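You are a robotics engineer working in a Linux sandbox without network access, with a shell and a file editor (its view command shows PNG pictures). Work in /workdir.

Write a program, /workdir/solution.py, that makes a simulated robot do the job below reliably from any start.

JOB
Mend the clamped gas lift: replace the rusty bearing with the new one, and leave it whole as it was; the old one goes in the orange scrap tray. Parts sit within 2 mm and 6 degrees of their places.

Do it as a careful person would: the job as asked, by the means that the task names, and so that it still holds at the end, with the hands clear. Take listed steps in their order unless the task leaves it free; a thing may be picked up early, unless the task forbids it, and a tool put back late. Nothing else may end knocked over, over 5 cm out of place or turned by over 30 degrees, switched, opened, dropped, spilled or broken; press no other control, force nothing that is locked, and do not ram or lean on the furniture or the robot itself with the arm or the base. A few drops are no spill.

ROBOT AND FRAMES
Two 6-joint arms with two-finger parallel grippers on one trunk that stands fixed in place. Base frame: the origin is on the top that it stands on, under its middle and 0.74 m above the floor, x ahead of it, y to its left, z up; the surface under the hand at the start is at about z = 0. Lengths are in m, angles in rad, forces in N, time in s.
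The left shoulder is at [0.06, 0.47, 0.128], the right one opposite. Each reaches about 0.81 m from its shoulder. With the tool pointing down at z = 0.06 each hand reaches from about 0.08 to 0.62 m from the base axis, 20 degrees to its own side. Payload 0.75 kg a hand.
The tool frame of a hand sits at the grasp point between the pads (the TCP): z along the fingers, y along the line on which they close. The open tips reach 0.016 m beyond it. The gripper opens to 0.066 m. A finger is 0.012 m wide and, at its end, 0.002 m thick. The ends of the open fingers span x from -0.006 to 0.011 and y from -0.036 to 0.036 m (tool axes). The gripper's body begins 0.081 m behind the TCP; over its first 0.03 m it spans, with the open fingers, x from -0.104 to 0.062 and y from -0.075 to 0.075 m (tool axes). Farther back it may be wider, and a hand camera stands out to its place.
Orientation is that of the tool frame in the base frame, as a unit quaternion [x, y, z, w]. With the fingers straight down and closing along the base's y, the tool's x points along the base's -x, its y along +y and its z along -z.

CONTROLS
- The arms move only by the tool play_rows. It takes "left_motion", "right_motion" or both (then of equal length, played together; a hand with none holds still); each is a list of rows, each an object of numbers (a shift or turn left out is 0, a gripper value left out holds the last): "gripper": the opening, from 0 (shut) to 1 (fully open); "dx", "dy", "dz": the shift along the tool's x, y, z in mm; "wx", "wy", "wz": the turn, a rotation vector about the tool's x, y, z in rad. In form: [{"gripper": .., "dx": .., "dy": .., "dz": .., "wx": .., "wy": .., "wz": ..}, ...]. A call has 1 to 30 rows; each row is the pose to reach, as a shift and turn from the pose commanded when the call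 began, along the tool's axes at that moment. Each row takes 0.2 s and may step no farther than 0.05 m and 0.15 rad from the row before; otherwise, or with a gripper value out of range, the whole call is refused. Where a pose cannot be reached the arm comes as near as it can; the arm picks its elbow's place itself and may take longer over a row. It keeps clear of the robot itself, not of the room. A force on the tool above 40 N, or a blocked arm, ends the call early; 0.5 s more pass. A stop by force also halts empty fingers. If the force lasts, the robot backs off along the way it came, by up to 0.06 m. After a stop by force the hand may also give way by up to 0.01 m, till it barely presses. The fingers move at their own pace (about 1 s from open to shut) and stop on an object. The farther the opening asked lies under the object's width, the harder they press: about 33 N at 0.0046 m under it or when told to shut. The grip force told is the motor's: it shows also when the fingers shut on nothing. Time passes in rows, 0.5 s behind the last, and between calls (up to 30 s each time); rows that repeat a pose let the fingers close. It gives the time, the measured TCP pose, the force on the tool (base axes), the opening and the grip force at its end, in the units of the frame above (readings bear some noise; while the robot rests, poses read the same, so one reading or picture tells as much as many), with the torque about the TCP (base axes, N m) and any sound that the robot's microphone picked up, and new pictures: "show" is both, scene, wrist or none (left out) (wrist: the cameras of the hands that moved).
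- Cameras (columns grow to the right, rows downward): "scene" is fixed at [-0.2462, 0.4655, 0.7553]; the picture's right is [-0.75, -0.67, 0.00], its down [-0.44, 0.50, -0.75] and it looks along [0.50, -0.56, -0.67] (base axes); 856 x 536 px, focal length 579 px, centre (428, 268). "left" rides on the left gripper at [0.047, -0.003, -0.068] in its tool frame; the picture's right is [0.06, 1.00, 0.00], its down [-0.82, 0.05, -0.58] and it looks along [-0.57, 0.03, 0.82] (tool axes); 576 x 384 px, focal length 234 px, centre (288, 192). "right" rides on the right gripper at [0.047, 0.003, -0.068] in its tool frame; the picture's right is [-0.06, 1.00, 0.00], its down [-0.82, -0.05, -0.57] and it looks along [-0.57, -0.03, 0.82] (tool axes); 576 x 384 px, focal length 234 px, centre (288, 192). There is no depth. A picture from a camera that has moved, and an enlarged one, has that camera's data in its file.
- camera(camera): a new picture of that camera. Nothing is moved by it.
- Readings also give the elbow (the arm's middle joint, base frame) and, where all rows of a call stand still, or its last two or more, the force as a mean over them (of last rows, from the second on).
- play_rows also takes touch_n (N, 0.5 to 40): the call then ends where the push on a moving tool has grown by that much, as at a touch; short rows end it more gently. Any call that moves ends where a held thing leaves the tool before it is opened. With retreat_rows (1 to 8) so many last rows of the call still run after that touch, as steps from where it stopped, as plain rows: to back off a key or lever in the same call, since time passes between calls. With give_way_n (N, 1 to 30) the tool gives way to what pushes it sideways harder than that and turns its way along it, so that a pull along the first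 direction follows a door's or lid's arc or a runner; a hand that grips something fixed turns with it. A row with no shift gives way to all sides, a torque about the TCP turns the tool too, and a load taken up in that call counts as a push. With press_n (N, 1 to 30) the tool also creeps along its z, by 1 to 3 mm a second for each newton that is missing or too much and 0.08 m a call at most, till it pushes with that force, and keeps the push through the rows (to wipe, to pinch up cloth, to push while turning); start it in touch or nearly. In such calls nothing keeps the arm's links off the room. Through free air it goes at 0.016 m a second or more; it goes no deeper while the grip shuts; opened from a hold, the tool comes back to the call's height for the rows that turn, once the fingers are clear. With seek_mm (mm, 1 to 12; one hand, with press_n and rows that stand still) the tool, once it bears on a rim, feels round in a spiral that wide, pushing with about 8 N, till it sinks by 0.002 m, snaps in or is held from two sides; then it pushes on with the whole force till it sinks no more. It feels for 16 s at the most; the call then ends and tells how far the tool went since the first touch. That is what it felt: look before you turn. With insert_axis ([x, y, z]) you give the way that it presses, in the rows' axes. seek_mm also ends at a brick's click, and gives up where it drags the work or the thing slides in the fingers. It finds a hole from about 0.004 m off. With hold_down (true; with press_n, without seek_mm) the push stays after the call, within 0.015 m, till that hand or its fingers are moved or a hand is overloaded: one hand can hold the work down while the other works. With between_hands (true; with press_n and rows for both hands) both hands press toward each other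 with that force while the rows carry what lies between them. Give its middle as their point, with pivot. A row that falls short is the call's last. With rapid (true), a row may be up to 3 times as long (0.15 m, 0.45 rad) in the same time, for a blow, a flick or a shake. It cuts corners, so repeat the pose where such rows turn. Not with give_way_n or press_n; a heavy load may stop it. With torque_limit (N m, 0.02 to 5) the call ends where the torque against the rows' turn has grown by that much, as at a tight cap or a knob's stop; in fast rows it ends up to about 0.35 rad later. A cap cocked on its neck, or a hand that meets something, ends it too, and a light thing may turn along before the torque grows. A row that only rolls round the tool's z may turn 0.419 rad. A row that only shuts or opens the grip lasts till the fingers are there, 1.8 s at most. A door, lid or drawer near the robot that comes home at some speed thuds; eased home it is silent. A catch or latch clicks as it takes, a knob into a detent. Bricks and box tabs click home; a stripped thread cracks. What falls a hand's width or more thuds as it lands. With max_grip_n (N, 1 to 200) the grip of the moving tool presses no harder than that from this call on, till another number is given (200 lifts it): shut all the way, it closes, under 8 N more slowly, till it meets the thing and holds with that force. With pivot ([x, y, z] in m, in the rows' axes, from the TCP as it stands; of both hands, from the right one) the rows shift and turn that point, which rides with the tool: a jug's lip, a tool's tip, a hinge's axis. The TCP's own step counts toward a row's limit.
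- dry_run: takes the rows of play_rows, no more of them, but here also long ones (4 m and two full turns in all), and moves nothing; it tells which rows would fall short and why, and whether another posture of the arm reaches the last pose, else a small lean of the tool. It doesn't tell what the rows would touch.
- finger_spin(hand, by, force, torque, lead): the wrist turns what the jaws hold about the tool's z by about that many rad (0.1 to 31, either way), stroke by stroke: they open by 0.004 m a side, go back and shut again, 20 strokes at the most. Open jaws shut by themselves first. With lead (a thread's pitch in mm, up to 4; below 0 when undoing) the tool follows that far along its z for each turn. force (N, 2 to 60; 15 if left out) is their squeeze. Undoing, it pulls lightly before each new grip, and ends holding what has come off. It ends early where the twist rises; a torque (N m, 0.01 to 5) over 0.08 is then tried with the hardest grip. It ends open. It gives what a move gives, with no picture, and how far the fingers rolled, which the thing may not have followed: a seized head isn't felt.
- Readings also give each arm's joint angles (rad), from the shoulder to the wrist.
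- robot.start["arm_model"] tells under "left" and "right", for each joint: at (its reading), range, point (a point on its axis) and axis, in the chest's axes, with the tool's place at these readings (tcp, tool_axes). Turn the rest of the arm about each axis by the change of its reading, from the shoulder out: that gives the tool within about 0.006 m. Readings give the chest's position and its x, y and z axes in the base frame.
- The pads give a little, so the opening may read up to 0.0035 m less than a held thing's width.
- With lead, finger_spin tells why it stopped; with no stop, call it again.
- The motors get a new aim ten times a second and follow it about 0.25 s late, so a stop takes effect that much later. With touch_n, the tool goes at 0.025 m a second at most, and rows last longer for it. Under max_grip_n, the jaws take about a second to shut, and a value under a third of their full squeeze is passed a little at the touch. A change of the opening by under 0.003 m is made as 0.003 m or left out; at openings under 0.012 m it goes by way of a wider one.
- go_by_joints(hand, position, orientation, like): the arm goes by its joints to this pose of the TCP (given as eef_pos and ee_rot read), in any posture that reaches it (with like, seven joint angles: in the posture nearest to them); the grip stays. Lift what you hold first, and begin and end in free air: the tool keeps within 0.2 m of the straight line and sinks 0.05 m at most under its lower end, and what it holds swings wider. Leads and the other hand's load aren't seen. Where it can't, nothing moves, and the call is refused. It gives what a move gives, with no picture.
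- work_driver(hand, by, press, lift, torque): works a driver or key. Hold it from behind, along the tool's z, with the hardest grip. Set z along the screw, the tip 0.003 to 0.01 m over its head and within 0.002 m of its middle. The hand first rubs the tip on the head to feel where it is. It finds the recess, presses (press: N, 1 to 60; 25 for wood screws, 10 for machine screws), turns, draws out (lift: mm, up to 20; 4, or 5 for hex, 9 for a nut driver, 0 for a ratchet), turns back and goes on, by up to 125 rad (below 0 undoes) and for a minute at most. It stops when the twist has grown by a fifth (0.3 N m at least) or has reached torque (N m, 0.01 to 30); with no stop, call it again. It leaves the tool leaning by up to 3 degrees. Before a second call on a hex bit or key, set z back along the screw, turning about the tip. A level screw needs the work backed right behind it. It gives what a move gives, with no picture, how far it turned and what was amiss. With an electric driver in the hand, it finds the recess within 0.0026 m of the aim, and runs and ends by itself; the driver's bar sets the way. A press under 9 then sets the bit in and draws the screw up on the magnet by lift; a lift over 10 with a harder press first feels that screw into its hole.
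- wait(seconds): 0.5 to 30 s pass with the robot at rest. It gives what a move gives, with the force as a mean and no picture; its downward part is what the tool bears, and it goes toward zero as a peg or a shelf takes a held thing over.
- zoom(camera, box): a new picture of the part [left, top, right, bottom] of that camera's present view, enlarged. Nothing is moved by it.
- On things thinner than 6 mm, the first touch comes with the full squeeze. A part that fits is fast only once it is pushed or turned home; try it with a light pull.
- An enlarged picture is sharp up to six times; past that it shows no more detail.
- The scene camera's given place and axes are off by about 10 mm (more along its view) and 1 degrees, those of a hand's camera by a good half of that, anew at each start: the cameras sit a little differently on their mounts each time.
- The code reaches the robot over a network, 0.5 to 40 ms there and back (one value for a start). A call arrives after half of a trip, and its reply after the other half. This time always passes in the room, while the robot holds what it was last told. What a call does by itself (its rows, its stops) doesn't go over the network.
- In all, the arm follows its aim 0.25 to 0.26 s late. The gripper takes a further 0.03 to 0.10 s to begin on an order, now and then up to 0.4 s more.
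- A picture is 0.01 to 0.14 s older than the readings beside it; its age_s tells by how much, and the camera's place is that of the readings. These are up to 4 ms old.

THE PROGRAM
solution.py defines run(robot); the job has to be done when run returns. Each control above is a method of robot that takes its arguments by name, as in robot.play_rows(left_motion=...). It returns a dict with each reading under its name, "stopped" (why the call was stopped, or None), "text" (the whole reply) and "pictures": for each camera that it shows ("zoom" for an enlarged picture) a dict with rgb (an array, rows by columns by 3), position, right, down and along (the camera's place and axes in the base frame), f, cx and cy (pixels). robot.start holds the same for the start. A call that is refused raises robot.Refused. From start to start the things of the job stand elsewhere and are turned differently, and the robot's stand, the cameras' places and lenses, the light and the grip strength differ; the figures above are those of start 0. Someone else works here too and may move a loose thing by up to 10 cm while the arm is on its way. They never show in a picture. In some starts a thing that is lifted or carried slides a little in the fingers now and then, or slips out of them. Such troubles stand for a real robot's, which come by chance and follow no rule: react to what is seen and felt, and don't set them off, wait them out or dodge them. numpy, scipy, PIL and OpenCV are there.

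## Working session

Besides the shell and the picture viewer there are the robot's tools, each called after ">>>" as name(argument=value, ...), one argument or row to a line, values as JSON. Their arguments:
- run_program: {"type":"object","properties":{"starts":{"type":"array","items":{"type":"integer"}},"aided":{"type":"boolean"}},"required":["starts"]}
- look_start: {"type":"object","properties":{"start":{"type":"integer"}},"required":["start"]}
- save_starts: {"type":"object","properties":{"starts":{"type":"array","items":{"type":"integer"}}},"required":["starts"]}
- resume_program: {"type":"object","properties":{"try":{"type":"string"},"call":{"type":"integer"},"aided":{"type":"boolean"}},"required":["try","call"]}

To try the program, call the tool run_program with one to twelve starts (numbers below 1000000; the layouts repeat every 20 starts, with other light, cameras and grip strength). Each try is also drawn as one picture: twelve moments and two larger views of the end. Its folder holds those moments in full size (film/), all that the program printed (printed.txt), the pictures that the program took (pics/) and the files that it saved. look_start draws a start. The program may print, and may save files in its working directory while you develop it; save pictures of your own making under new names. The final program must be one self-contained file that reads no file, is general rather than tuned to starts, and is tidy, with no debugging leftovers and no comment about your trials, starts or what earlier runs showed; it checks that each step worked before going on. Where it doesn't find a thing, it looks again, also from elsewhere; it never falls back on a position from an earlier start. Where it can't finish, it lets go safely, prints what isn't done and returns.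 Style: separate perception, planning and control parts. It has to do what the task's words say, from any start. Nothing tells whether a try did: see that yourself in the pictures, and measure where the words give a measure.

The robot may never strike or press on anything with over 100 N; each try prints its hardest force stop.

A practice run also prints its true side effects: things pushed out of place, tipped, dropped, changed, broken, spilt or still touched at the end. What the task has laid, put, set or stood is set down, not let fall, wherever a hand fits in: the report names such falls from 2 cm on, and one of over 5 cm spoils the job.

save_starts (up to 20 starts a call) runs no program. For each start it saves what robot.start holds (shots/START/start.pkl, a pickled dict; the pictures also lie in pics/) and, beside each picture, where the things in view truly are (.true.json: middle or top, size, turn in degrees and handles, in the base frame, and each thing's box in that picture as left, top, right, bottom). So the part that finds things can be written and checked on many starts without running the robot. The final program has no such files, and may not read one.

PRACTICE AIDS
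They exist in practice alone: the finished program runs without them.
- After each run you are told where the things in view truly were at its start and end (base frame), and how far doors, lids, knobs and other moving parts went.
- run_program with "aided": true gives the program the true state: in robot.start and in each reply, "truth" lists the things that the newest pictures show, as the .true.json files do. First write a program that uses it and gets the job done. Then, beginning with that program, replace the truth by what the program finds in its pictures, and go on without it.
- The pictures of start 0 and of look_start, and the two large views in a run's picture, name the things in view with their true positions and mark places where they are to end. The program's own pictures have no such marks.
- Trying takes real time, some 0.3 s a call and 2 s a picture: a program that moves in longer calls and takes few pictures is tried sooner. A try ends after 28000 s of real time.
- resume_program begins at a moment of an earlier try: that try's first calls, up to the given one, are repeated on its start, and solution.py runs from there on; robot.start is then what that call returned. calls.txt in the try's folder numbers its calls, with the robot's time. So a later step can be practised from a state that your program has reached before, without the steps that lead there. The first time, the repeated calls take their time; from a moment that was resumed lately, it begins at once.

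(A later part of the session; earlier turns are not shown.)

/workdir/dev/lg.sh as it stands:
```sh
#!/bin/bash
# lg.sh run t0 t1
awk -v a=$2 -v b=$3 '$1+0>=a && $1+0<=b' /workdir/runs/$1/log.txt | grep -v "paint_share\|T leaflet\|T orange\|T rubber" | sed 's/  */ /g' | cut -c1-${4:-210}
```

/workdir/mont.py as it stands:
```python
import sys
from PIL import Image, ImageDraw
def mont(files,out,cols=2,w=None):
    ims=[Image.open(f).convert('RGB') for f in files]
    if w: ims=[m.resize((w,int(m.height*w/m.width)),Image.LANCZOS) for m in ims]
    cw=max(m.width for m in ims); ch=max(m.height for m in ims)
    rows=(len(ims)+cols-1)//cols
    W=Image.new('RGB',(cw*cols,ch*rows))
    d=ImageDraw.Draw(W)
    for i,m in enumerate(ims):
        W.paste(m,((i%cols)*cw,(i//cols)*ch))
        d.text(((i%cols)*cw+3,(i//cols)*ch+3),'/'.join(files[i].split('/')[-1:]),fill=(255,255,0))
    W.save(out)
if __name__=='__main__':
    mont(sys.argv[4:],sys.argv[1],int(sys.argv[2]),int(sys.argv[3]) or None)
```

>>> run_program(
  starts=[1,2,4,5,6,7,8,9,10,11,14,15],
  aided=true,
)

```text
start 1: the program ran to its end; ended at 605 s after 399 calls; force stops 0; side effects: none; picture: runs/021_start1/film.png
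truly, at the start (base frame, m): new bearing middle [0.284, -0.262, 0.01], turned -87.0 degrees; outer tube middle [0.3, -0.1, 0.133], turned -90.0 degrees; brass washer middle [0.3, -0.1, 0.196], turned -90.0 degrees; retaining cap middle [0.3, -0.1, 0.207], turned -90.0 degrees; orange scrap tray top [0.225, 0.099, 0.004], turned -59.0 degrees; leaflet middle [0.552, -0.043, 0.133], turned -72.0 degrees
truly, at the end (base frame, m): outer tube middle [0.301, -0.1, 0.133], turned -102.0 degrees; brass washer middle [0.3, -0.1, 0.196], turned -80.0 degrees; retaining cap middle [0.3, -0.1, 0.207], turned -101.0 degrees; rusty bearing middle [0.227, 0.095, 0.008], turned -89.0 degrees; orange scrap tray top [0.227, 0.096, 0.004], turned -59.0 degrees
605 END cpu 55

start 2: the program ran to its end; ended at 787 s after 504 calls; force stops 3, the hardest at 44 N; side effects: none; picture: runs/021_start2/film.png
truly, at the start (base frame, m): new bearing middle [0.205, -0.21, 0.022], turned -90.0 degrees; outer tube middle [0.25, -0.05, 0.133], turned -90.0 degrees; brass washer middle [0.25, -0.05, 0.196], turned -90.0 degrees; retaining cap middle [0.25, -0.05, 0.207], turned -90.0 degrees; orange scrap tray top [0.203, 0.181, 0.004], turned -62.0 degrees; orange scrap tray middle [0.203, 0.181, 0.014], turned -62.0 degrees
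truly, at the end (base frame, m): outer tube middle [0.25, -0.05, 0.133], turned -95.0 degrees; brass washer middle [0.25, -0.05, 0.196], turned -95.0 degrees; retaining cap middle [0.25, -0.05, 0.207], turned -95.0 degrees; rusty bearing middle [0.204, 0.173, 0.008], turned -89.0 degrees; orange scrap tray top [0.205, 0.179, 0.004], turned -62.0 degrees; orange scrap tray middle [0.205, 0.179, 0.014], turned -62.0 degrees
166 A mishap with the cushion ring: it has slipped out of the fingers
382 A mishap with the thrust washer: stopped in row 7 (right hand): the force on the tool passed its limit at 44 N (the readings are from after the stop); the commanded pose is now the measured one
417 A mishap with the thrust washer: stopped in row 6 (right hand): the force on the tool passed its limit at 41 N (the readings are from after the stop); the commanded pose is now the measured one
456 A mishap with the thrust washer: stopped in row 7 (right hand): the force on the tool passed its limit at 44 N (the readings are from after the stop); the commanded pose is now the measured one
787 END cpu 82

start 4: the program ran to its end; ended at 695 s after 457 calls; force stops 0; side effects: none; picture: runs/021_start4/film.png
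truly, at the start (base frame, m): new bearing middle [0.255, -0.21, 0.022], turned -90.0 degrees; outer tube middle [0.3, -0.05, 0.133], turned -90.0 degrees; brass washer middle [0.3, -0.05, 0.196], turned -90.0 degrees; retaining cap middle [0.3, -0.05, 0.207], turned -90.0 degrees; orange scrap tray top [0.184, 0.046, 0.004], turned -64.0 degrees
truly, at the end (base frame, m): thrust washer middle [0.3, -0.05, 0.181], turned -80.0 degrees; outer tube middle [0.301, -0.05, 0.133], turned -98.0 degrees; brass washer middle [0.3, -0.05, 0.196], turned -77.0 degrees; retaining cap middle [0.3, -0.05, 0.207], turned -58.0 degrees; rusty bearing middle [0.187, 0.038, 0.008], turned -96.0 degrees; orange scrap tray top [0.187, 0.045, 0.004], turned -65.0 degrees
382 A mishap with the thrust washer: the fingers missed it
695 END cpu 63

start 5: the program ran to its end; ended at 238 s after 163 calls; force stops 0; side effects: none; picture: runs/021_start5/film.png
truly, at the start (base frame, m): new bearing middle [0.29, -0.227, 0.01], turned -79.0 degrees; outer tube middle [0.3, -0.05, 0.133], turned -90.0 degrees; brass washer middle [0.3, -0.05, 0.196], turned -90.0 degrees; retaining cap middle [0.3, -0.05, 0.207], turned -90.0 degrees; orange scrap tray top [0.198, 0.138, 0.004], turned -59.0 degrees; leaflet middle [0.522, -0.037, 0.133], turned -73.0 degrees
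truly, at the end (base frame, m): rubber bumper middle [0.3, -0.05, 0.135], turned -90.0 degrees; thrust washer middle [0.3, -0.05, 0.171], turned -92.0 degrees; new bearing middle [0.29, -0.227, 0.01], turned -79.0 degrees; thrust washer middle [0.181, -0.141, 0.002], turned -81.0 degrees; cushion ring middle [0.179, -0.104, 0.004], turned -78.0 degrees; outer tube middle [0.372, -0.133, 0.061], turned -108.0 degrees; brass washer middle [0.22, -0.133, 0.002], turned -89.0 degrees; retaining cap middle [0.209, -0.083, 0.008], turned -83.0 degrees; rusty bearing middle [0.3, -0.05, 0.176], turned -92.0 degrees; orange scrap tray top [0.198, 0.138, 0.004], turned -59.0 degrees; orange scrap tray middle [0.198, 0.138, 0.014], turned -59.0 degrees; leaflet middle [0.522, -0.037, 0.133], turned -73.0 degrees
238 EXC  File "solution.py", line 1237, in w
    try: r=fn(*a,**k)
           ~~^^^^^^^^
  File "solution.py", line 909, in measure_lift
    raise Failure(f"the {arm.side} hand can't measure the lift")
<run_path>.Failure: the left hand can't measure the lift

238 END cpu 5

start 6: the program ran to its end; ended at 424 s after 278 calls; force stops 0; side effects: gl scrap is still touched; gl worn was dropped, not set down; picture: runs/021_start6/film.png
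truly, at the start (base frame, m): new bearing middle [0.283, -0.155, 0.01], turned -91.0 degrees; outer tube middle [0.3, 0.0, 0.133], turned -90.0 degrees; brass washer middle [0.3, 0.0, 0.196], turned -90.0 degrees; retaining cap middle [0.3, 0.0, 0.207], turned -90.0 degrees; orange scrap tray top [0.285, 0.257, 0.004], turned -117.0 degrees; orange scrap tray middle [0.285, 0.257, 0.014], turned -117.0 degrees; leaflet middle [0.55, 0.12, 0.133], turned -102.0 degrees
truly, at the end (base frame, m): rubber bumper middle [0.3, 0.0, 0.135], turned -90.0 degrees; thrust washer middle [0.3, 0.0, 0.171], turned -84.0 degrees; new bearing middle [0.283, -0.155, 0.01], turned -91.0 degrees; thrust washer middle [0.374, -0.164, 0.002], turned -121.0 degrees; cushion ring middle [0.202, -0.144, 0.004], turned -90.0 degrees; outer tube middle [0.22, -0.071, 0.061], turned -91.0 degrees; brass washer middle [0.424, -0.094, 0.002], turned -112.0 degrees; retaining cap middle [0.373, -0.075, 0.008], turned -103.0 degrees; rusty bearing middle [0.228, 0.271, 0.008], turned -78.0 degrees; orange scrap tray top [0.243, 0.265, 0.004], turned -115.0 degrees; orange scrap tray middle [0.243, 0.265, 0.014], turned -115.0 degrees; leaflet middle [0.55, 0.12, 0.133], turned -102.0 degrees
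273 A mishap with the rusty bearing: it has slipped out of the fingers
307 A mishap with the rusty bearing: the hand doesn't get to its place
340 A mishap with the rusty bearing: the hand doesn't get to its place
377 A mishap with the rusty bearing: it has slipped out of the fingers
401 A mishap with the rusty bearing: it isn't where it should be
424 A mishap with the rusty bearing: it found no way there; nothing moved
424 EXC  198, in run
    self.persist(self.scrap, left, RUSTY)
    ~~~~~~~~~~~~^^^^^^^^^^^^^^^^^^^^^^^^^
  File "solution.py", line 1189, in persist
    raise Failure(f"the {part.name} can't be handled")
<run_path>.Failure: the rusty bearing can't be handled

424 END cpu 52

start 7: the program ran to its end; ended at 682 s after 447 calls; force stops 2, the hardest at 47 N; side effects: none; picture: runs/021_start7/film.png
truly, at the start (base frame, m): new bearing middle [0.229, -0.306, 0.01], turned -103.0 degrees; outer tube middle [0.25, -0.1, 0.133], turned -90.0 degrees; brass washer middle [0.25, -0.1, 0.196], turned -90.0 degrees; retaining cap middle [0.25, -0.1, 0.207], turned -90.0 degrees; orange scrap tray top [0.203, 0.033, 0.004], turned -97.0 degrees
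truly, at the end (base frame, m): cushion ring middle [0.25, -0.1, 0.187], turned -78.0 degrees; outer tube middle [0.25, -0.099, 0.133], turned -97.0 degrees; brass washer middle [0.25, -0.1, 0.196], turned -118.0 degrees; retaining cap middle [0.25, -0.1, 0.207], turned -96.0 degrees; rusty bearing middle [0.2, 0.028, 0.008], turned -92.0 degrees; orange scrap tray top [0.204, 0.031, 0.004], turned -97.0 degrees
330 A mishap with the new bearing: it doesn't sit in its place
398 A mishap with the cushion ring: no hand fits there
535 A mishap with the brass washer: stopped in row 8 (right hand): the force on the tool passed its limit at 41 N (the readings are from after the stop); the commanded pose is now the measured one
568 A mishap with the brass washer: stopped in row 6 (right hand): the force on the tool passed its limit at 47 N (the readings are from after the stop); the commanded pose is now the measured one
682 END cpu 70

start 8: the program ran to its end; ended at 378 s after 254 calls; force stops 6, the hardest at 64 N; side effects: none; picture: runs/021_start8/film.png
truly, at the start (base frame, m): new bearing middle [0.228, -0.312, 0.01], turned -87.0 degrees; outer tube middle [0.25, -0.1, 0.133], turned -90.0 degrees; brass washer middle [0.25, -0.1, 0.196], turned -90.0 degrees; retaining cap middle [0.25, -0.1, 0.207], turned -90.0 degrees; orange scrap tray top [0.279, 0.156, 0.004], turned -102.0 degrees; leaflet middle [0.5, -0.134, 0.133], turned -81.0 degrees
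truly, at the end (base frame, m): rubber bumper middle [0.25, -0.1, 0.135], turned -90.0 degrees; thrust washer middle [0.25, -0.1, 0.171], turned -91.0 degrees; new bearing middle [0.228, -0.312, 0.01], turned -87.0 degrees; thrust washer middle [0.073, -0.127, 0.002], turned -64.0 degrees; cushion ring middle [0.103, -0.166, 0.004], turned -73.0 degrees; outer tube middle [0.338, -0.17, 0.061], turned -108.0 degrees; brass washer middle [0.145, -0.192, 0.002], turned -65.0 degrees; retaining cap middle [0.135, -0.145, 0.008], turned -78.0 degrees; rusty bearing middle [0.278, 0.149, 0.008], turned -75.0 degrees; orange scrap tray top [0.278, 0.153, 0.004], turned -102.0 degrees; leaflet middle [0.5, -0.134, 0.133], turned -81.0 degrees; orange scrap tray middle [0.278, 0.153, 0.014], turned -102.0 degrees
323 A mishap with the new bearing: stopped in row 8 (right hand): the force on the tool passed its limit at 58 N (the readings are from after the stop); the commanded pose is now the measured one
325 A mishap with the new bearing: stopped in row 2 (right hand): the force on the tool passed its limit at 54 N (the readings are from after the stop); the commanded pose is now the measured one
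327 A mishap with the new bearing: stopped in row 2 (right hand): the force on the tool passed its limit at 56 N (the readings are from after the stop); the commanded pose is now the measured one
328 A mishap with the new bearing: stopped in row 2 (right hand): the force on the tool passed its limit at 64 N (the readings are from after the stop); the commanded pose is now the measured one
330 A mishap with the new bearing: stopped in row 2 (right hand): the force on the tool passed its limit at 47 N (the readings are from after the stop); the commanded pose is now the measured one
378 A mishap with the new bearing: stopped in row 6 (right hand): the force on the tool passed its limit at 41 N (the readings are from after the stop); the commanded pose is now the measured one
378 EXC   1201, in run
    self.persist(self.mount, right, part)
    ~~~~~~~~~~~~^^^^^^^^^^^^^^^^^^^^^^^^^
  File "solution.py", line 1189, in persist
    raise Failure(f"the {part.name} can't be handled")
<run_path>.Failure: the new bearing can't be handled

378 END cpu 41

start 9: the program ran to its end; ended at 593 s after 400 calls; force stops 2, the hardest at 45 N; side effects: none; picture: runs/021_start9/film.png
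truly, at the start (base frame, m): new bearing middle [0.207, -0.285, 0.01], turned -85.0 degrees; outer tube middle [0.25, -0.1, 0.133], turned -90.0 degrees; brass washer middle [0.25, -0.1, 0.196], turned -90.0 degrees; retaining cap middle [0.25, -0.1, 0.207], turned -90.0 degrees; orange scrap tray top [0.202, 0.073, 0.004], turned -118.0 degrees; leaflet middle [0.427, -0.147, 0.133], turned -88.0 degrees
truly, at the end (base frame, m): rubber bumper middle [0.25, -0.1, 0.135], turned -90.0 degrees; thrust washer middle [0.25, -0.1, 0.171], turned -92.0 degrees; new bearing middle [0.25, -0.1, 0.176], turned -101.0 degrees; thrust washer middle [0.25, -0.1, 0.181], turned -122.0 degrees; cushion ring middle [-0.034, -0.152, 0.004], turned -33.0 degrees; outer tube middle [0.161, -0.162, 0.061], turned -82.0 degrees; brass washer middle [0.008, -0.173, 0.002], turned -42.0 degrees; retaining cap middle [0.009, -0.134, 0.008], turned -63.0 degrees; rusty bearing middle [0.205, 0.07, 0.008], turned -89.0 degrees; orange scrap tray top [0.202, 0.071, 0.004], turned -119.0 degrees; leaflet middle [0.427, -0.147, 0.133], turned -88.0 degrees; orange scrap tray middle [0.202, 0.071, 0.014], turned -119.0 degrees
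377 A mishap with the thrust washer: stopped in row 7 (right hand): the force on the tool passed its limit at 45 N (the readings are from after the stop); the commanded pose is now the measured one
404 A mishap with the thrust washer: stopped in row 7 (right hand): the force on the tool passed its limit at 45 N (the readings are from after the stop); the commanded pose is now the measured one
471 A mishap with the thrust washer: it doesn't sit in its place
508 A mishap with the thrust washer: it doesn't sit in its place
548 A mishap with the thrust washer: it doesn't sit in its place
593 A mishap with the thrust washer: it doesn't sit in its place
593 EXC  201, in run
    self.persist(self.mount, right, part)
    ~~~~~~~~~~~~^^^^^^^^^^^^^^^^^^^^^^^^^
  File "solution.py", line 1189, in persist
    raise Failure(f"the {part.name} can't be handled")
<run_path>.Failure: the thrust washer can't be handled

593 END cpu 43

start 10: the program ran to its end; ended at 807 s after 553 calls; force stops 0; side effects: none; picture: runs/021_start10/film.png
truly, at the start (base frame, m): new bearing middle [0.273, -0.175, 0.01], turned -72.0 degrees; outer tube middle [0.3, 0.0, 0.133], turned -90.0 degrees; brass washer middle [0.3, 0.0, 0.196], turned -90.0 degrees; retaining cap middle [0.3, 0.0, 0.207], turned -90.0 degrees; orange scrap tray top [0.271, 0.154, 0.004], turned -123.0 degrees; orange scrap tray middle [0.271, 0.154, 0.014], turned -123.0 degrees
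truly, at the end (base frame, m): outer tube middle [0.3, 0.0, 0.133], turned -92.0 degrees; brass washer middle [0.3, 0.0, 0.196], turned -74.0 degrees; retaining cap middle [0.3, 0.0, 0.207], turned -95.0 degrees; rusty bearing middle [0.269, 0.149, 0.008], turned -77.0 degrees; orange scrap tray top [0.266, 0.154, 0.004], turned -122.0 degrees; orange scrap tray middle [0.266, 0.154, 0.014], turned -122.0 degrees
342 A mishap with the thrust washer: it isn't where it should be
385 A mishap with the thrust washer: it doesn't sit squarely in the fingers
442 A mishap with the thrust washer: it doesn't sit squarely in the fingers
696 A mishap with the brass washer: it doesn't sit in its place
748 A mishap with the brass washer: it doesn't sit in its place
807 END cpu 74

start 11: the program ran to its end; ended at 497 s after 323 calls; force stops 0; side effects: gl worn is still touched; picture: runs/021_start11/film.png
truly, at the start (base frame, m): new bearing middle [0.284, -0.3, 0.01], turned -84.0 degrees; outer tube middle [0.3, -0.1, 0.133], turned -90.0 degrees; brass washer middle [0.3, -0.1, 0.196], turned -90.0 degrees; retaining cap middle [0.3, -0.1, 0.207], turned -90.0 degrees; orange scrap tray top [0.158, 0.138, 0.004], turned -105.0 degrees; leaflet middle [0.546, -0.022, 0.133], turned -90.0 degrees
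truly, at the end (base frame, m): rubber bumper middle [0.3, -0.1, 0.135], turned -90.0 degrees; thrust washer middle [0.3, -0.1, 0.171], turned -92.0 degrees; new bearing middle [0.284, -0.3, 0.01], turned -84.0 degrees; thrust washer middle [0.411, -0.298, 0.002], turned -112.0 degrees; cushion ring middle [0.358, -0.228, 0.004], turned -100.0 degrees; outer tube middle [0.214, -0.163, 0.061], turned -84.0 degrees; brass washer middle [0.358, -0.3, 0.002], turned -110.0 degrees; retaining cap middle [0.358, -0.186, 0.008], turned -125.0 degrees; rusty bearing middle [0.127, 0.206, 0.248], turned -97.0 degrees; orange scrap tray top [0.158, 0.138, 0.004], turned -105.0 degrees; orange scrap tray middle [0.158, 0.138, 0.014], turned -105.0 degrees
153 A mishap with the cushion ring: it has slipped out of the fingers
249 A mishap with the rusty bearing: stopped in row 16 (left hand): the arm was blocked (upper arm on something outside); the commanded pose is now the measured one
300 A mishap with the rusty bearing: stopped in row 23 (left hand): the arm was blocked (upper arm on something outside); the commanded pose is now the measured one
350 A mishap with the rusty bearing: stopped in row 23 (left hand): the arm was blocked (upper arm on something outside); the commanded pose is now the measured one
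400 A mishap with the rusty bearing: stopped in row 24 (left hand): the arm was blocked (upper arm on something outside); the commanded pose is now the measured one
449 A mishap with the rusty bearing: stopped in row 23 (left hand): the arm was blocked (upper arm on something outside); the commanded pose is now the measured one
497 A mishap with the rusty bearing: stopped in row 23 (left hand): the arm was blocked (upper arm on something outside); the commanded pose is now the measured one
497 EXC  198, in run
    self.persist(self.scrap, left, RUSTY)
    ~~~~~~~~~~~~^^^^^^^^^^^^^^^^^^^^^^^^^
  File "solution.py", line 1189, in persist
    raise Failure(f"the {part.name} can't be handled")
<run_path>.Failure: the rusty bearing can't be handled

497 END cpu 47

start 14: the program ran to its end; ended at 632 s after 421 calls; force stops 0; side effects: none; picture: runs/021_start14/film.png
truly, at the start (base frame, m): new bearing middle [0.189, -0.174, 0.01], turned -79.0 degrees; outer tube middle [0.2, 0.0, 0.133], turned -90.0 degrees; brass washer middle [0.2, 0.0, 0.196], turned -90.0 degrees; retaining cap middle [0.2, 0.0, 0.207], turned -90.0 degrees; orange scrap tray top [0.226, 0.132, 0.004], turned -103.0 degrees
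truly, at the end (base frame, m): outer tube middle [0.2, 0.001, 0.133], turned -88.0 degrees; brass washer middle [0.2, 0.0, 0.196], turned -107.0 degrees; retaining cap middle [0.2, 0.0, 0.207], turned -86.0 degrees; rusty bearing middle [0.225, 0.13, 0.008], turned -84.0 degrees; orange scrap tray top [0.226, 0.131, 0.004], turned -102.0 degrees; orange scrap tray middle [0.226, 0.131, 0.014], turned -102.0 degrees
291 A mishap with the new bearing: it isn't where it should be
582 A mishap with the brass washer: it doesn't sit in its place
632 END cpu 59

start 15: the program ran to its end; ended at 677 s after 459 calls; force stops 1, the hardest at 43 N; side effects: none; picture: runs/021_start15/film.png
truly, at the start (base frame, m): new bearing middle [0.255, -0.26, 0.022], turned -90.0 degrees; outer tube middle [0.3, -0.1, 0.133], turned -90.0 degrees; brass washer middle [0.3, -0.1, 0.196], turned -90.0 degrees; retaining cap middle [0.3, -0.1, 0.207], turned -90.0 degrees; orange scrap tray top [0.213, 0.058, 0.004], turned -79.0 degrees; leaflet middle [0.523, -0.142, 0.133], turned -108.0 degrees
truly, at the end (base frame, m): outer tube middle [0.3, -0.1, 0.133], turned -80.0 degrees; brass washer middle [0.3, -0.1, 0.196], turned -84.0 degrees; retaining cap middle [0.3, -0.1, 0.207], turned -87.0 degrees; rusty bearing middle [0.216, 0.057, 0.008], turned -84.0 degrees; orange scrap tray top [0.213, 0.057, 0.004], turned -80.0 degrees; leaflet middle [0.523, -0.142, 0.133], turned -108.0 degrees
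555 A mishap with the brass washer: stopped in row 7 (right hand): the force on the tool passed its limit at 43 N (the readings are from after the stop); the commanded pose is now the measured one
677 END cpu 56
```

```bash
cd /workdir; dev/lg.sh 021_start2 355 383 330 | grep -v "T [^t]\|seated\|FETCH\|PICK_UP\|SEARCH\|spot_part\|hover ->\|grasp ->\|pic "; echo; dev/lg.sh 021_start7 512 536 330 | grep -v "T [^b]\|seated\|FETCH\|PICK_UP\|SEARCH\|spot_part\|hover ->\|grasp ->\|pic "; echo;  dev/lg.sh 021_start8 285 326 330 | grep -v "T [^n]\|seated\|FETCH\|PICK_UP\|SEARCH\|spot_part\|hover ->\|grasp ->\|pic "
```

```text
 356.3 #243 find_round [ 66.1 -163.3 -2.5] 0.005 0.020 -> <[ 65.6 -162.2 -7.6] tilt 4.4 sh 1.00>
 356.3 #244 stance right [ 65.6 -162.2 -7. ] 0.038 thrust washer -> az109
 361.9 #247 find_round [ 65.6 -162.2 -2.5] 0.020 0.020 -> <[ 62.3 -163.6 -2.8] tilt 3.1 sh 1.00>
 361.9 #247 HOVER right thrust washer [ 62.3 -163.6 -2.8] az109
 371.1 #248 settle 1 [[-4.5 -0.1 -45.9] [0.4 -0.8 -2.1]] bias [ 0.8 -0.9 -0.3]
 371.1 #249 find_round [ 62.3 -163.6 -2.8] 0.006 0.008 -> <[ 61.2 -163.7 -2.2] tilt 0.0 sh 0.89>
 371.1 #249 GRASP right thrust washer [ 61.2 -163.7 -2.2] az109 True
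 381.6 #255 !! play_rows {'stopped': 'stopped in row 7 (right hand): the force on the tool passed its limit at 44 N (the readings are from after the stop); the commanded pose is now the measured one'}
 382.3 #256 RECOVER right thrust washer

 514.1 #339 find_round [ 134.7 -184.5 2.2] 0.020 0.020 -> <[ 139.3 -184.7 2.6] tilt 4.5 sh 0.99>
 514.1 #339 HOVER right brass washer [ 139.3 -184.7 2.6] az95
 521.7 #340 settle 1 [[3.5 -0.7 -46.6] [-1.4 -0.8 -1.7]] bias [-1.3 0.1 0.7]
 521.7 #341 find_round [ 139.3 -184.7 2.6] 0.006 0.008 -> <[ 140.1 -185.2 3.2] tilt 0.0 sh 0.99>
 521.7 #341 GRASP right brass washer [ 140.1 -185.2 3.2] az95 True
 534.1 #348 !! play_rows {'stopped': 'stopped in row 8 (right hand): the force on the tool passed its limit at 41 N (the readings are from after the stop); the commanded pose is now the measured one'}
 534.8 #349 RECOVER right brass washer

 292.0 #201 find_round [ 225.9 -312.7 13. ] 0.020 0.020 -> <[ 217. -297.1 29.9] tilt 25.1 sh 0.72>
 292.0 #206 stance right [ 217. -297.1 25.9] 0.035 new bearing [-211.2 -367.7 905.6] -> az88
 310.3 #211 find_round [ 217. -297.1 29.9] 0.020 0.010 -> <[ 225.6 -316.7 17.8] tilt 20.2 sh 0.70>
 310.3 #211 HOVER right new bearing [ 225.6 -316.7 17.8] az88
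 315.6 #212 settle 1 [[10.0 -17.2 -58.3] [-1.0 -0.5 -0.9]] bias [-0.8 -1. 0.2]
 315.6 #213 find_round [ 225.6 -316.7 17.8] 0.006 0.008 -> <[ 223.2 -319.8 7.1] tilt 5.5 sh 1.00>
 315.6 #213 GRASP right new bearing [ 223.2 -319.8 7.1] az88 False
 322.7 #214 !! play_rows {'stopped': 'stopped in row 8 (right hand): the force on the tool passed its limit at 58 N (the readings are from after the stop); the commanded pose is now the measured one'}
 323.4 #215 settle 0 [[-3.0 -3.7 -30.0]] bias [-0.8 -1. 0.2]
 323.4 #215 RECOVER right new bearing
 324.3 #216 !! play_rows {'stopped': 'stopped in row 2 (right hand): the force on the tool passed its limit at 54 N (the readings are from after the stop); the commanded pose is now the measured one'}
 325.1 #217 RECOVER right new bearing
 326.0 #218 !! play_rows {'stopped': 'stopped in row 2 (right hand): the force on the tool passed its limit at 56 N (the readings are from after the stop); the commanded pose is now the measured one'}
```

```bash
cd /workdir; sed -n 248,258p runs/021_start2/calls.txt | cut -c1-300; python3 mont.py m.png 5 380 $(ls runs/021_start8/*_new.png | head -5) $(ls runs/021_start14/*_new.png | head -5) $(ls runs/021_start5/*measure_lift_rusty*.png | head -10) $(ls runs/021_start10/*_thrust.png | sed -n 3,7p); dev/lg.sh 021_start5 205 240 | grep -v " T "
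```

```text
248 371.1 s play_rows
249 371.1 s zoom
250 372.8 s play_rows
251 374.4 s play_rows
252 375.9 s play_rows
253 377.5 s play_rows
254 379.2 s play_rows
255 381.6 s play_rows
256 382.3 s go_by_joints
257 385.4 s play_rows
258 385.4 s camera
 205.9 #142 settle 2 [[-0.4 0.2 -234.4] [-0.2 -0.6 -2.7] [0.5 -1.7 -0.8]] bias [-0.5 -0.9 -0.5]
 214.5 #147 sink False [[0.8 1.4 2.4] [0.0 0.2 0.5] [-0.3 -0.3 0.2] [-1.3 -2.3 -3.5] [-2.7 -5.6 -7.6]] off [ 2.7 5.6 25.3] at [ 182.8 -144.3 1.4] F [0.7, -2.6, 12.0]
 218.5 #151 pic 30 at [ 182.6 -143.4 31.4]
 218.5 #151 find_round [ 182.8 -144.3 4.4] 0.008 0.010 -> <[ 182.5 -143.1 2.9] tilt 0.0 sh 0.85>
 224.4 #152 MEASURE_LIFT left rusty bearing [300.2 -54. 208.5]
 231.5 #155 pic 31 at [300.4 -54.2 250.9]
 231.5 #155 find_patch -> <[301.3 -47.1 180.5] tilt 0.0 sh 0.90>
 232.7 #157 pic 32 at [301.4 -48.8 247.3]
 232.7 #157 find_patch -> <[266. 23.6 180.5] tilt 0.0 sh 0.91>
 234.5 #159 pic 33 at [267.6 20.4 248.5]
 234.5 #159 find_patch -> <[298.6 -45.2 180.5] tilt 0.0 sh 0.92>
 236.1 #161 pic 34 at [297.9 -45.9 249.6]
 236.1 #161 find_patch -> <[263.7 25.5 180.5] tilt 0.0 sh 0.94>
 237.9 #163 pic 35 at [265.6 22.6 248.2]
 237.9 #163 find_patch -> <[298.6 -44. 180.5] tilt 0.0 sh 0.85>
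 237.9 #163 Traceback (most recent call last):
 237.9 #163 PRINT EXC File "solution.py", line 1237, in w
 237.9 #163 PRINT END cpu 5
```

View /workdir/m.png

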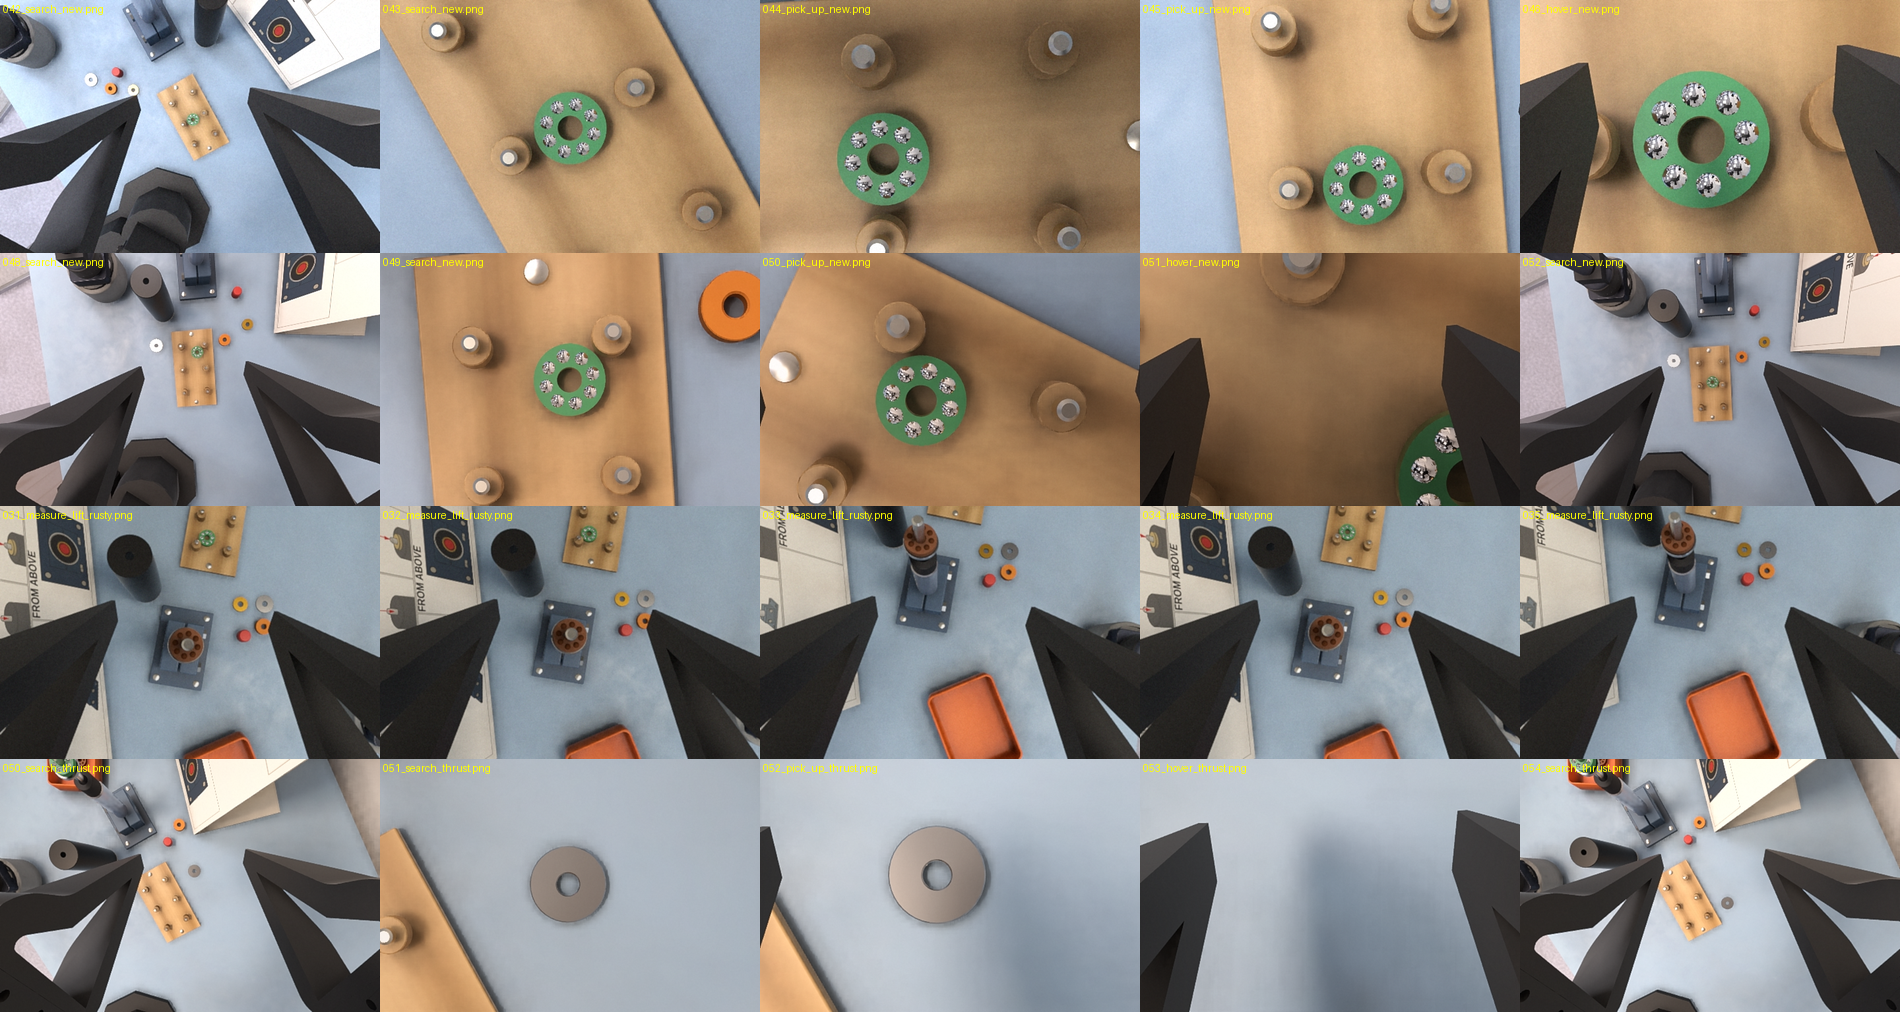

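```bash
cd /workdir; ls; wc -l src/* dev/*; cat mk.sh; cat src/10_base.py
```

```text
__pycache__
dev
m.png
mk.sh
mont.py
old
pics
runs
shots
solution.py
src
start0
   111 src/10_base.py
   315 src/20_see.py
   197 src/30_plan.py
   194 src/40_arm.py
   389 src/50_job.py
    15 dev/a1.py
     5 dev/a10.py
     8 dev/a11.py
    13 dev/a12.py
     9 dev/a13.py
    16 dev/a14.py
     9 dev/a15.py
    10 dev/a16.py
    13 dev/a2.py
    10 dev/a3.py
    14 dev/a4.py
    55 dev/a5.py
    23 dev/a6.py
    35 dev/a7.py
    13 dev/a8.py
    18 dev/a9.py
     3 dev/b1.py
    27 dev/b2.py
    10 dev/b3.py
    13 dev/b4.py
    20 dev/b5.py
    23 dev/c1.py
    22 dev/c2.py
    25 dev/chain.py
    51 dev/ctl0.py
    86 dev/dbg.py
    32 dev/e1.py
    11 dev/e10.py
    12 dev/e11.py
    34 dev/e2.py
    29 dev/e3.py
    25 dev/e4.py
    18 dev/e5.py
    12 dev/e6.py
    21 dev/e7.py
    63 dev/e8.py
    56 dev/e9.py
     6 dev/ed.py
    38 dev/exp.py
    46 dev/kin.py
    13 dev/lay.py
     3 dev/lg.sh
    45 dev/lib0.py
    15 dev/off.py
   362 dev/p1.py
    51 dev/p2.py
    17 dev/p3.py
    17 dev/v0.py
  2678 total
#!/bin/bash
cd /workdir
if [ "$1" = final ]; then cat src/[1-5]*.py > solution.py; else cat src/[1-5]*.py dev/dbg.py ${1:+dev/$1.py} > solution.py; fi
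python3 -m py_compile solution.py; python3 -m pyflakes solution.py 2>/dev/null
"""Mends a clamped gas lift: takes it apart, swaps the rusty bearing for the new one and builds it up again.

The file has five parts: the things of the job, perception, planning, control, and the job's steps.
Both hands work leaning forward, so that their cameras look straight down past the pads.
"""
from collections import namedtuple
from itertools import islice

import cv2
import numpy as np
from scipy import ndimage
from scipy.spatial.transform import Rotation

MM = 1e-3
UP = np.array([0.0, 0.0, 1.0])


def turn(vector):
    """The rotation matrix of a rotation vector."""
    return cv2.Rodrigues(np.asarray(vector, float))[0]


def turn_of(matrix):
    """The rotation vector of a rotation matrix."""
    return Rotation.from_matrix(matrix).as_rotvec()


def unit(vectors):
    return vectors / np.linalg.norm(vectors, axis=-1, keepdims=True)


def wrap(angle):
    return (angle + np.pi) % (2 * np.pi) - np.pi


def at_height(point, z):
    return np.array([point[0], point[1], z])


def heading(azimuth):
    return np.array([np.cos(azimuth), np.sin(azimuth), 0.0])


def apart(a, b):
    """The level distance between points."""
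    return np.linalg.norm((np.asarray(a) - b)[..., :2], axis=-1)


class Mishap(Exception):
    """A step went wrong, and may be tried again."""


class Failure(Exception):
    """The job can't go on."""


# ---------------------------------------------------------------------------------------------------------
# The things of the job
# ---------------------------------------------------------------------------------------------------------

class Part:
    """A round part of the lift; its measures are given in mm.

    rims: its outer edges as seen from above, each as radius and depth under its top.
    height, mouth: how far its top lies over its foot, and over where the rod enters it.
    seat: how far its top lies over the rod's tip in the whole lift.
    hold: how far under its top the pads take it.
    sag: how far its weight pulls a hand down.
    squeeze: the hardest grip that it takes, in N."""

    def __init__(self, name, paint, rims, height, mouth, seat, hold, sag=0, squeeze=200):
        self.name, self.paint, self.squeeze = name, paint, squeeze
        self.rims = np.array(rims) * MM
        self.radius = self.rims[:, 0].max()
        self.height, self.mouth, self.seat, self.hold, self.sag = np.array([height, mouth, seat, hold, sag]) * MM
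        self.opening = 2 * self.radius + 9 * MM
        self.hang = max(self.height - self.hold, 0)


CAP = Part("retaining cap", "red", [(8.05, 0), (9.6, 1.6)], 16, 16, 8, 11)
BRASS = Part("brass washer", "brass", [(11.8, 0)], 4, 4, -9, 4)
TUBE = Part("outer tube", "black", [(23.5, 0.8)], 121, 3, -13, 48, sag=3)
RING = Part("cushion ring", "orange", [(12.5, 0)], 8, 8, -16, 5, squeeze=5)
STEEL = Part("thrust washer", "steel", [(14.4, 0)], 3, 3, -24, 4.5)
RUSTY = Part("rusty bearing", "rust", [(13, 0)], 6, 5, -28, 4)
NEW = Part("new bearing", "green", [(13, 0)], 6, 5, -28, 4)

ROD_RIMS = np.array([(2.8, 0), (4, 1.2)]) * MM
ROD_HEIGHT = 0.207
PLATE_SIZE, PLATE_HEIGHT = (0.12, 0.08), 8 * MM
BOARD_SIZE, BOARD_HEIGHT = (0.17, 0.09), 6 * MM
PEGS = np.array([(x, y, 0) for x in (-0.05, 0, 0.05) for y in (-0.025, 0.025)])
TRAY_SIZE, TRAY_HEIGHT, TRAY_FLOOR = (0.13, 0.10), 28 * MM, 4 * MM
LEAFLET_HEIGHT = 0.27
TRUNK = (0, 0, 0.055, 1)  # x, y, radius and top

TABLE_COLOUR = np.array([0.59, 0.65, 0.72])
PAINTS = {  # the ranges of hue, saturation and value, in a light that gives the table its colour
    "red": ((-15, 10), (0.5, 1), (0.2, 9)),
    "orange": ((11, 33), (0.62, 1), (0.25, 9)),
    "rust": ((10, 28), (0.4, 0.8), (0.1, 0.85)),
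    "brass": ((33, 56), (0.58, 1), (0.1, 9)),
    "wood": ((24, 50), (0.28, 0.66), (0.25, 9)),
    "green": ((85, 170), (0.18, 1), (0.15, 9)),
    "steel": ((-60, 300), (0, 0.3), (0.1, 9)),
    "black": ((-60, 300), (0, 1), (0, 0.33)),
    "paper": ((-30, 90), (0, 0.25), (0.55, 9)),
    "table": ((185, 235), (0.07, 0.45), (0.42, 9)),
}
```

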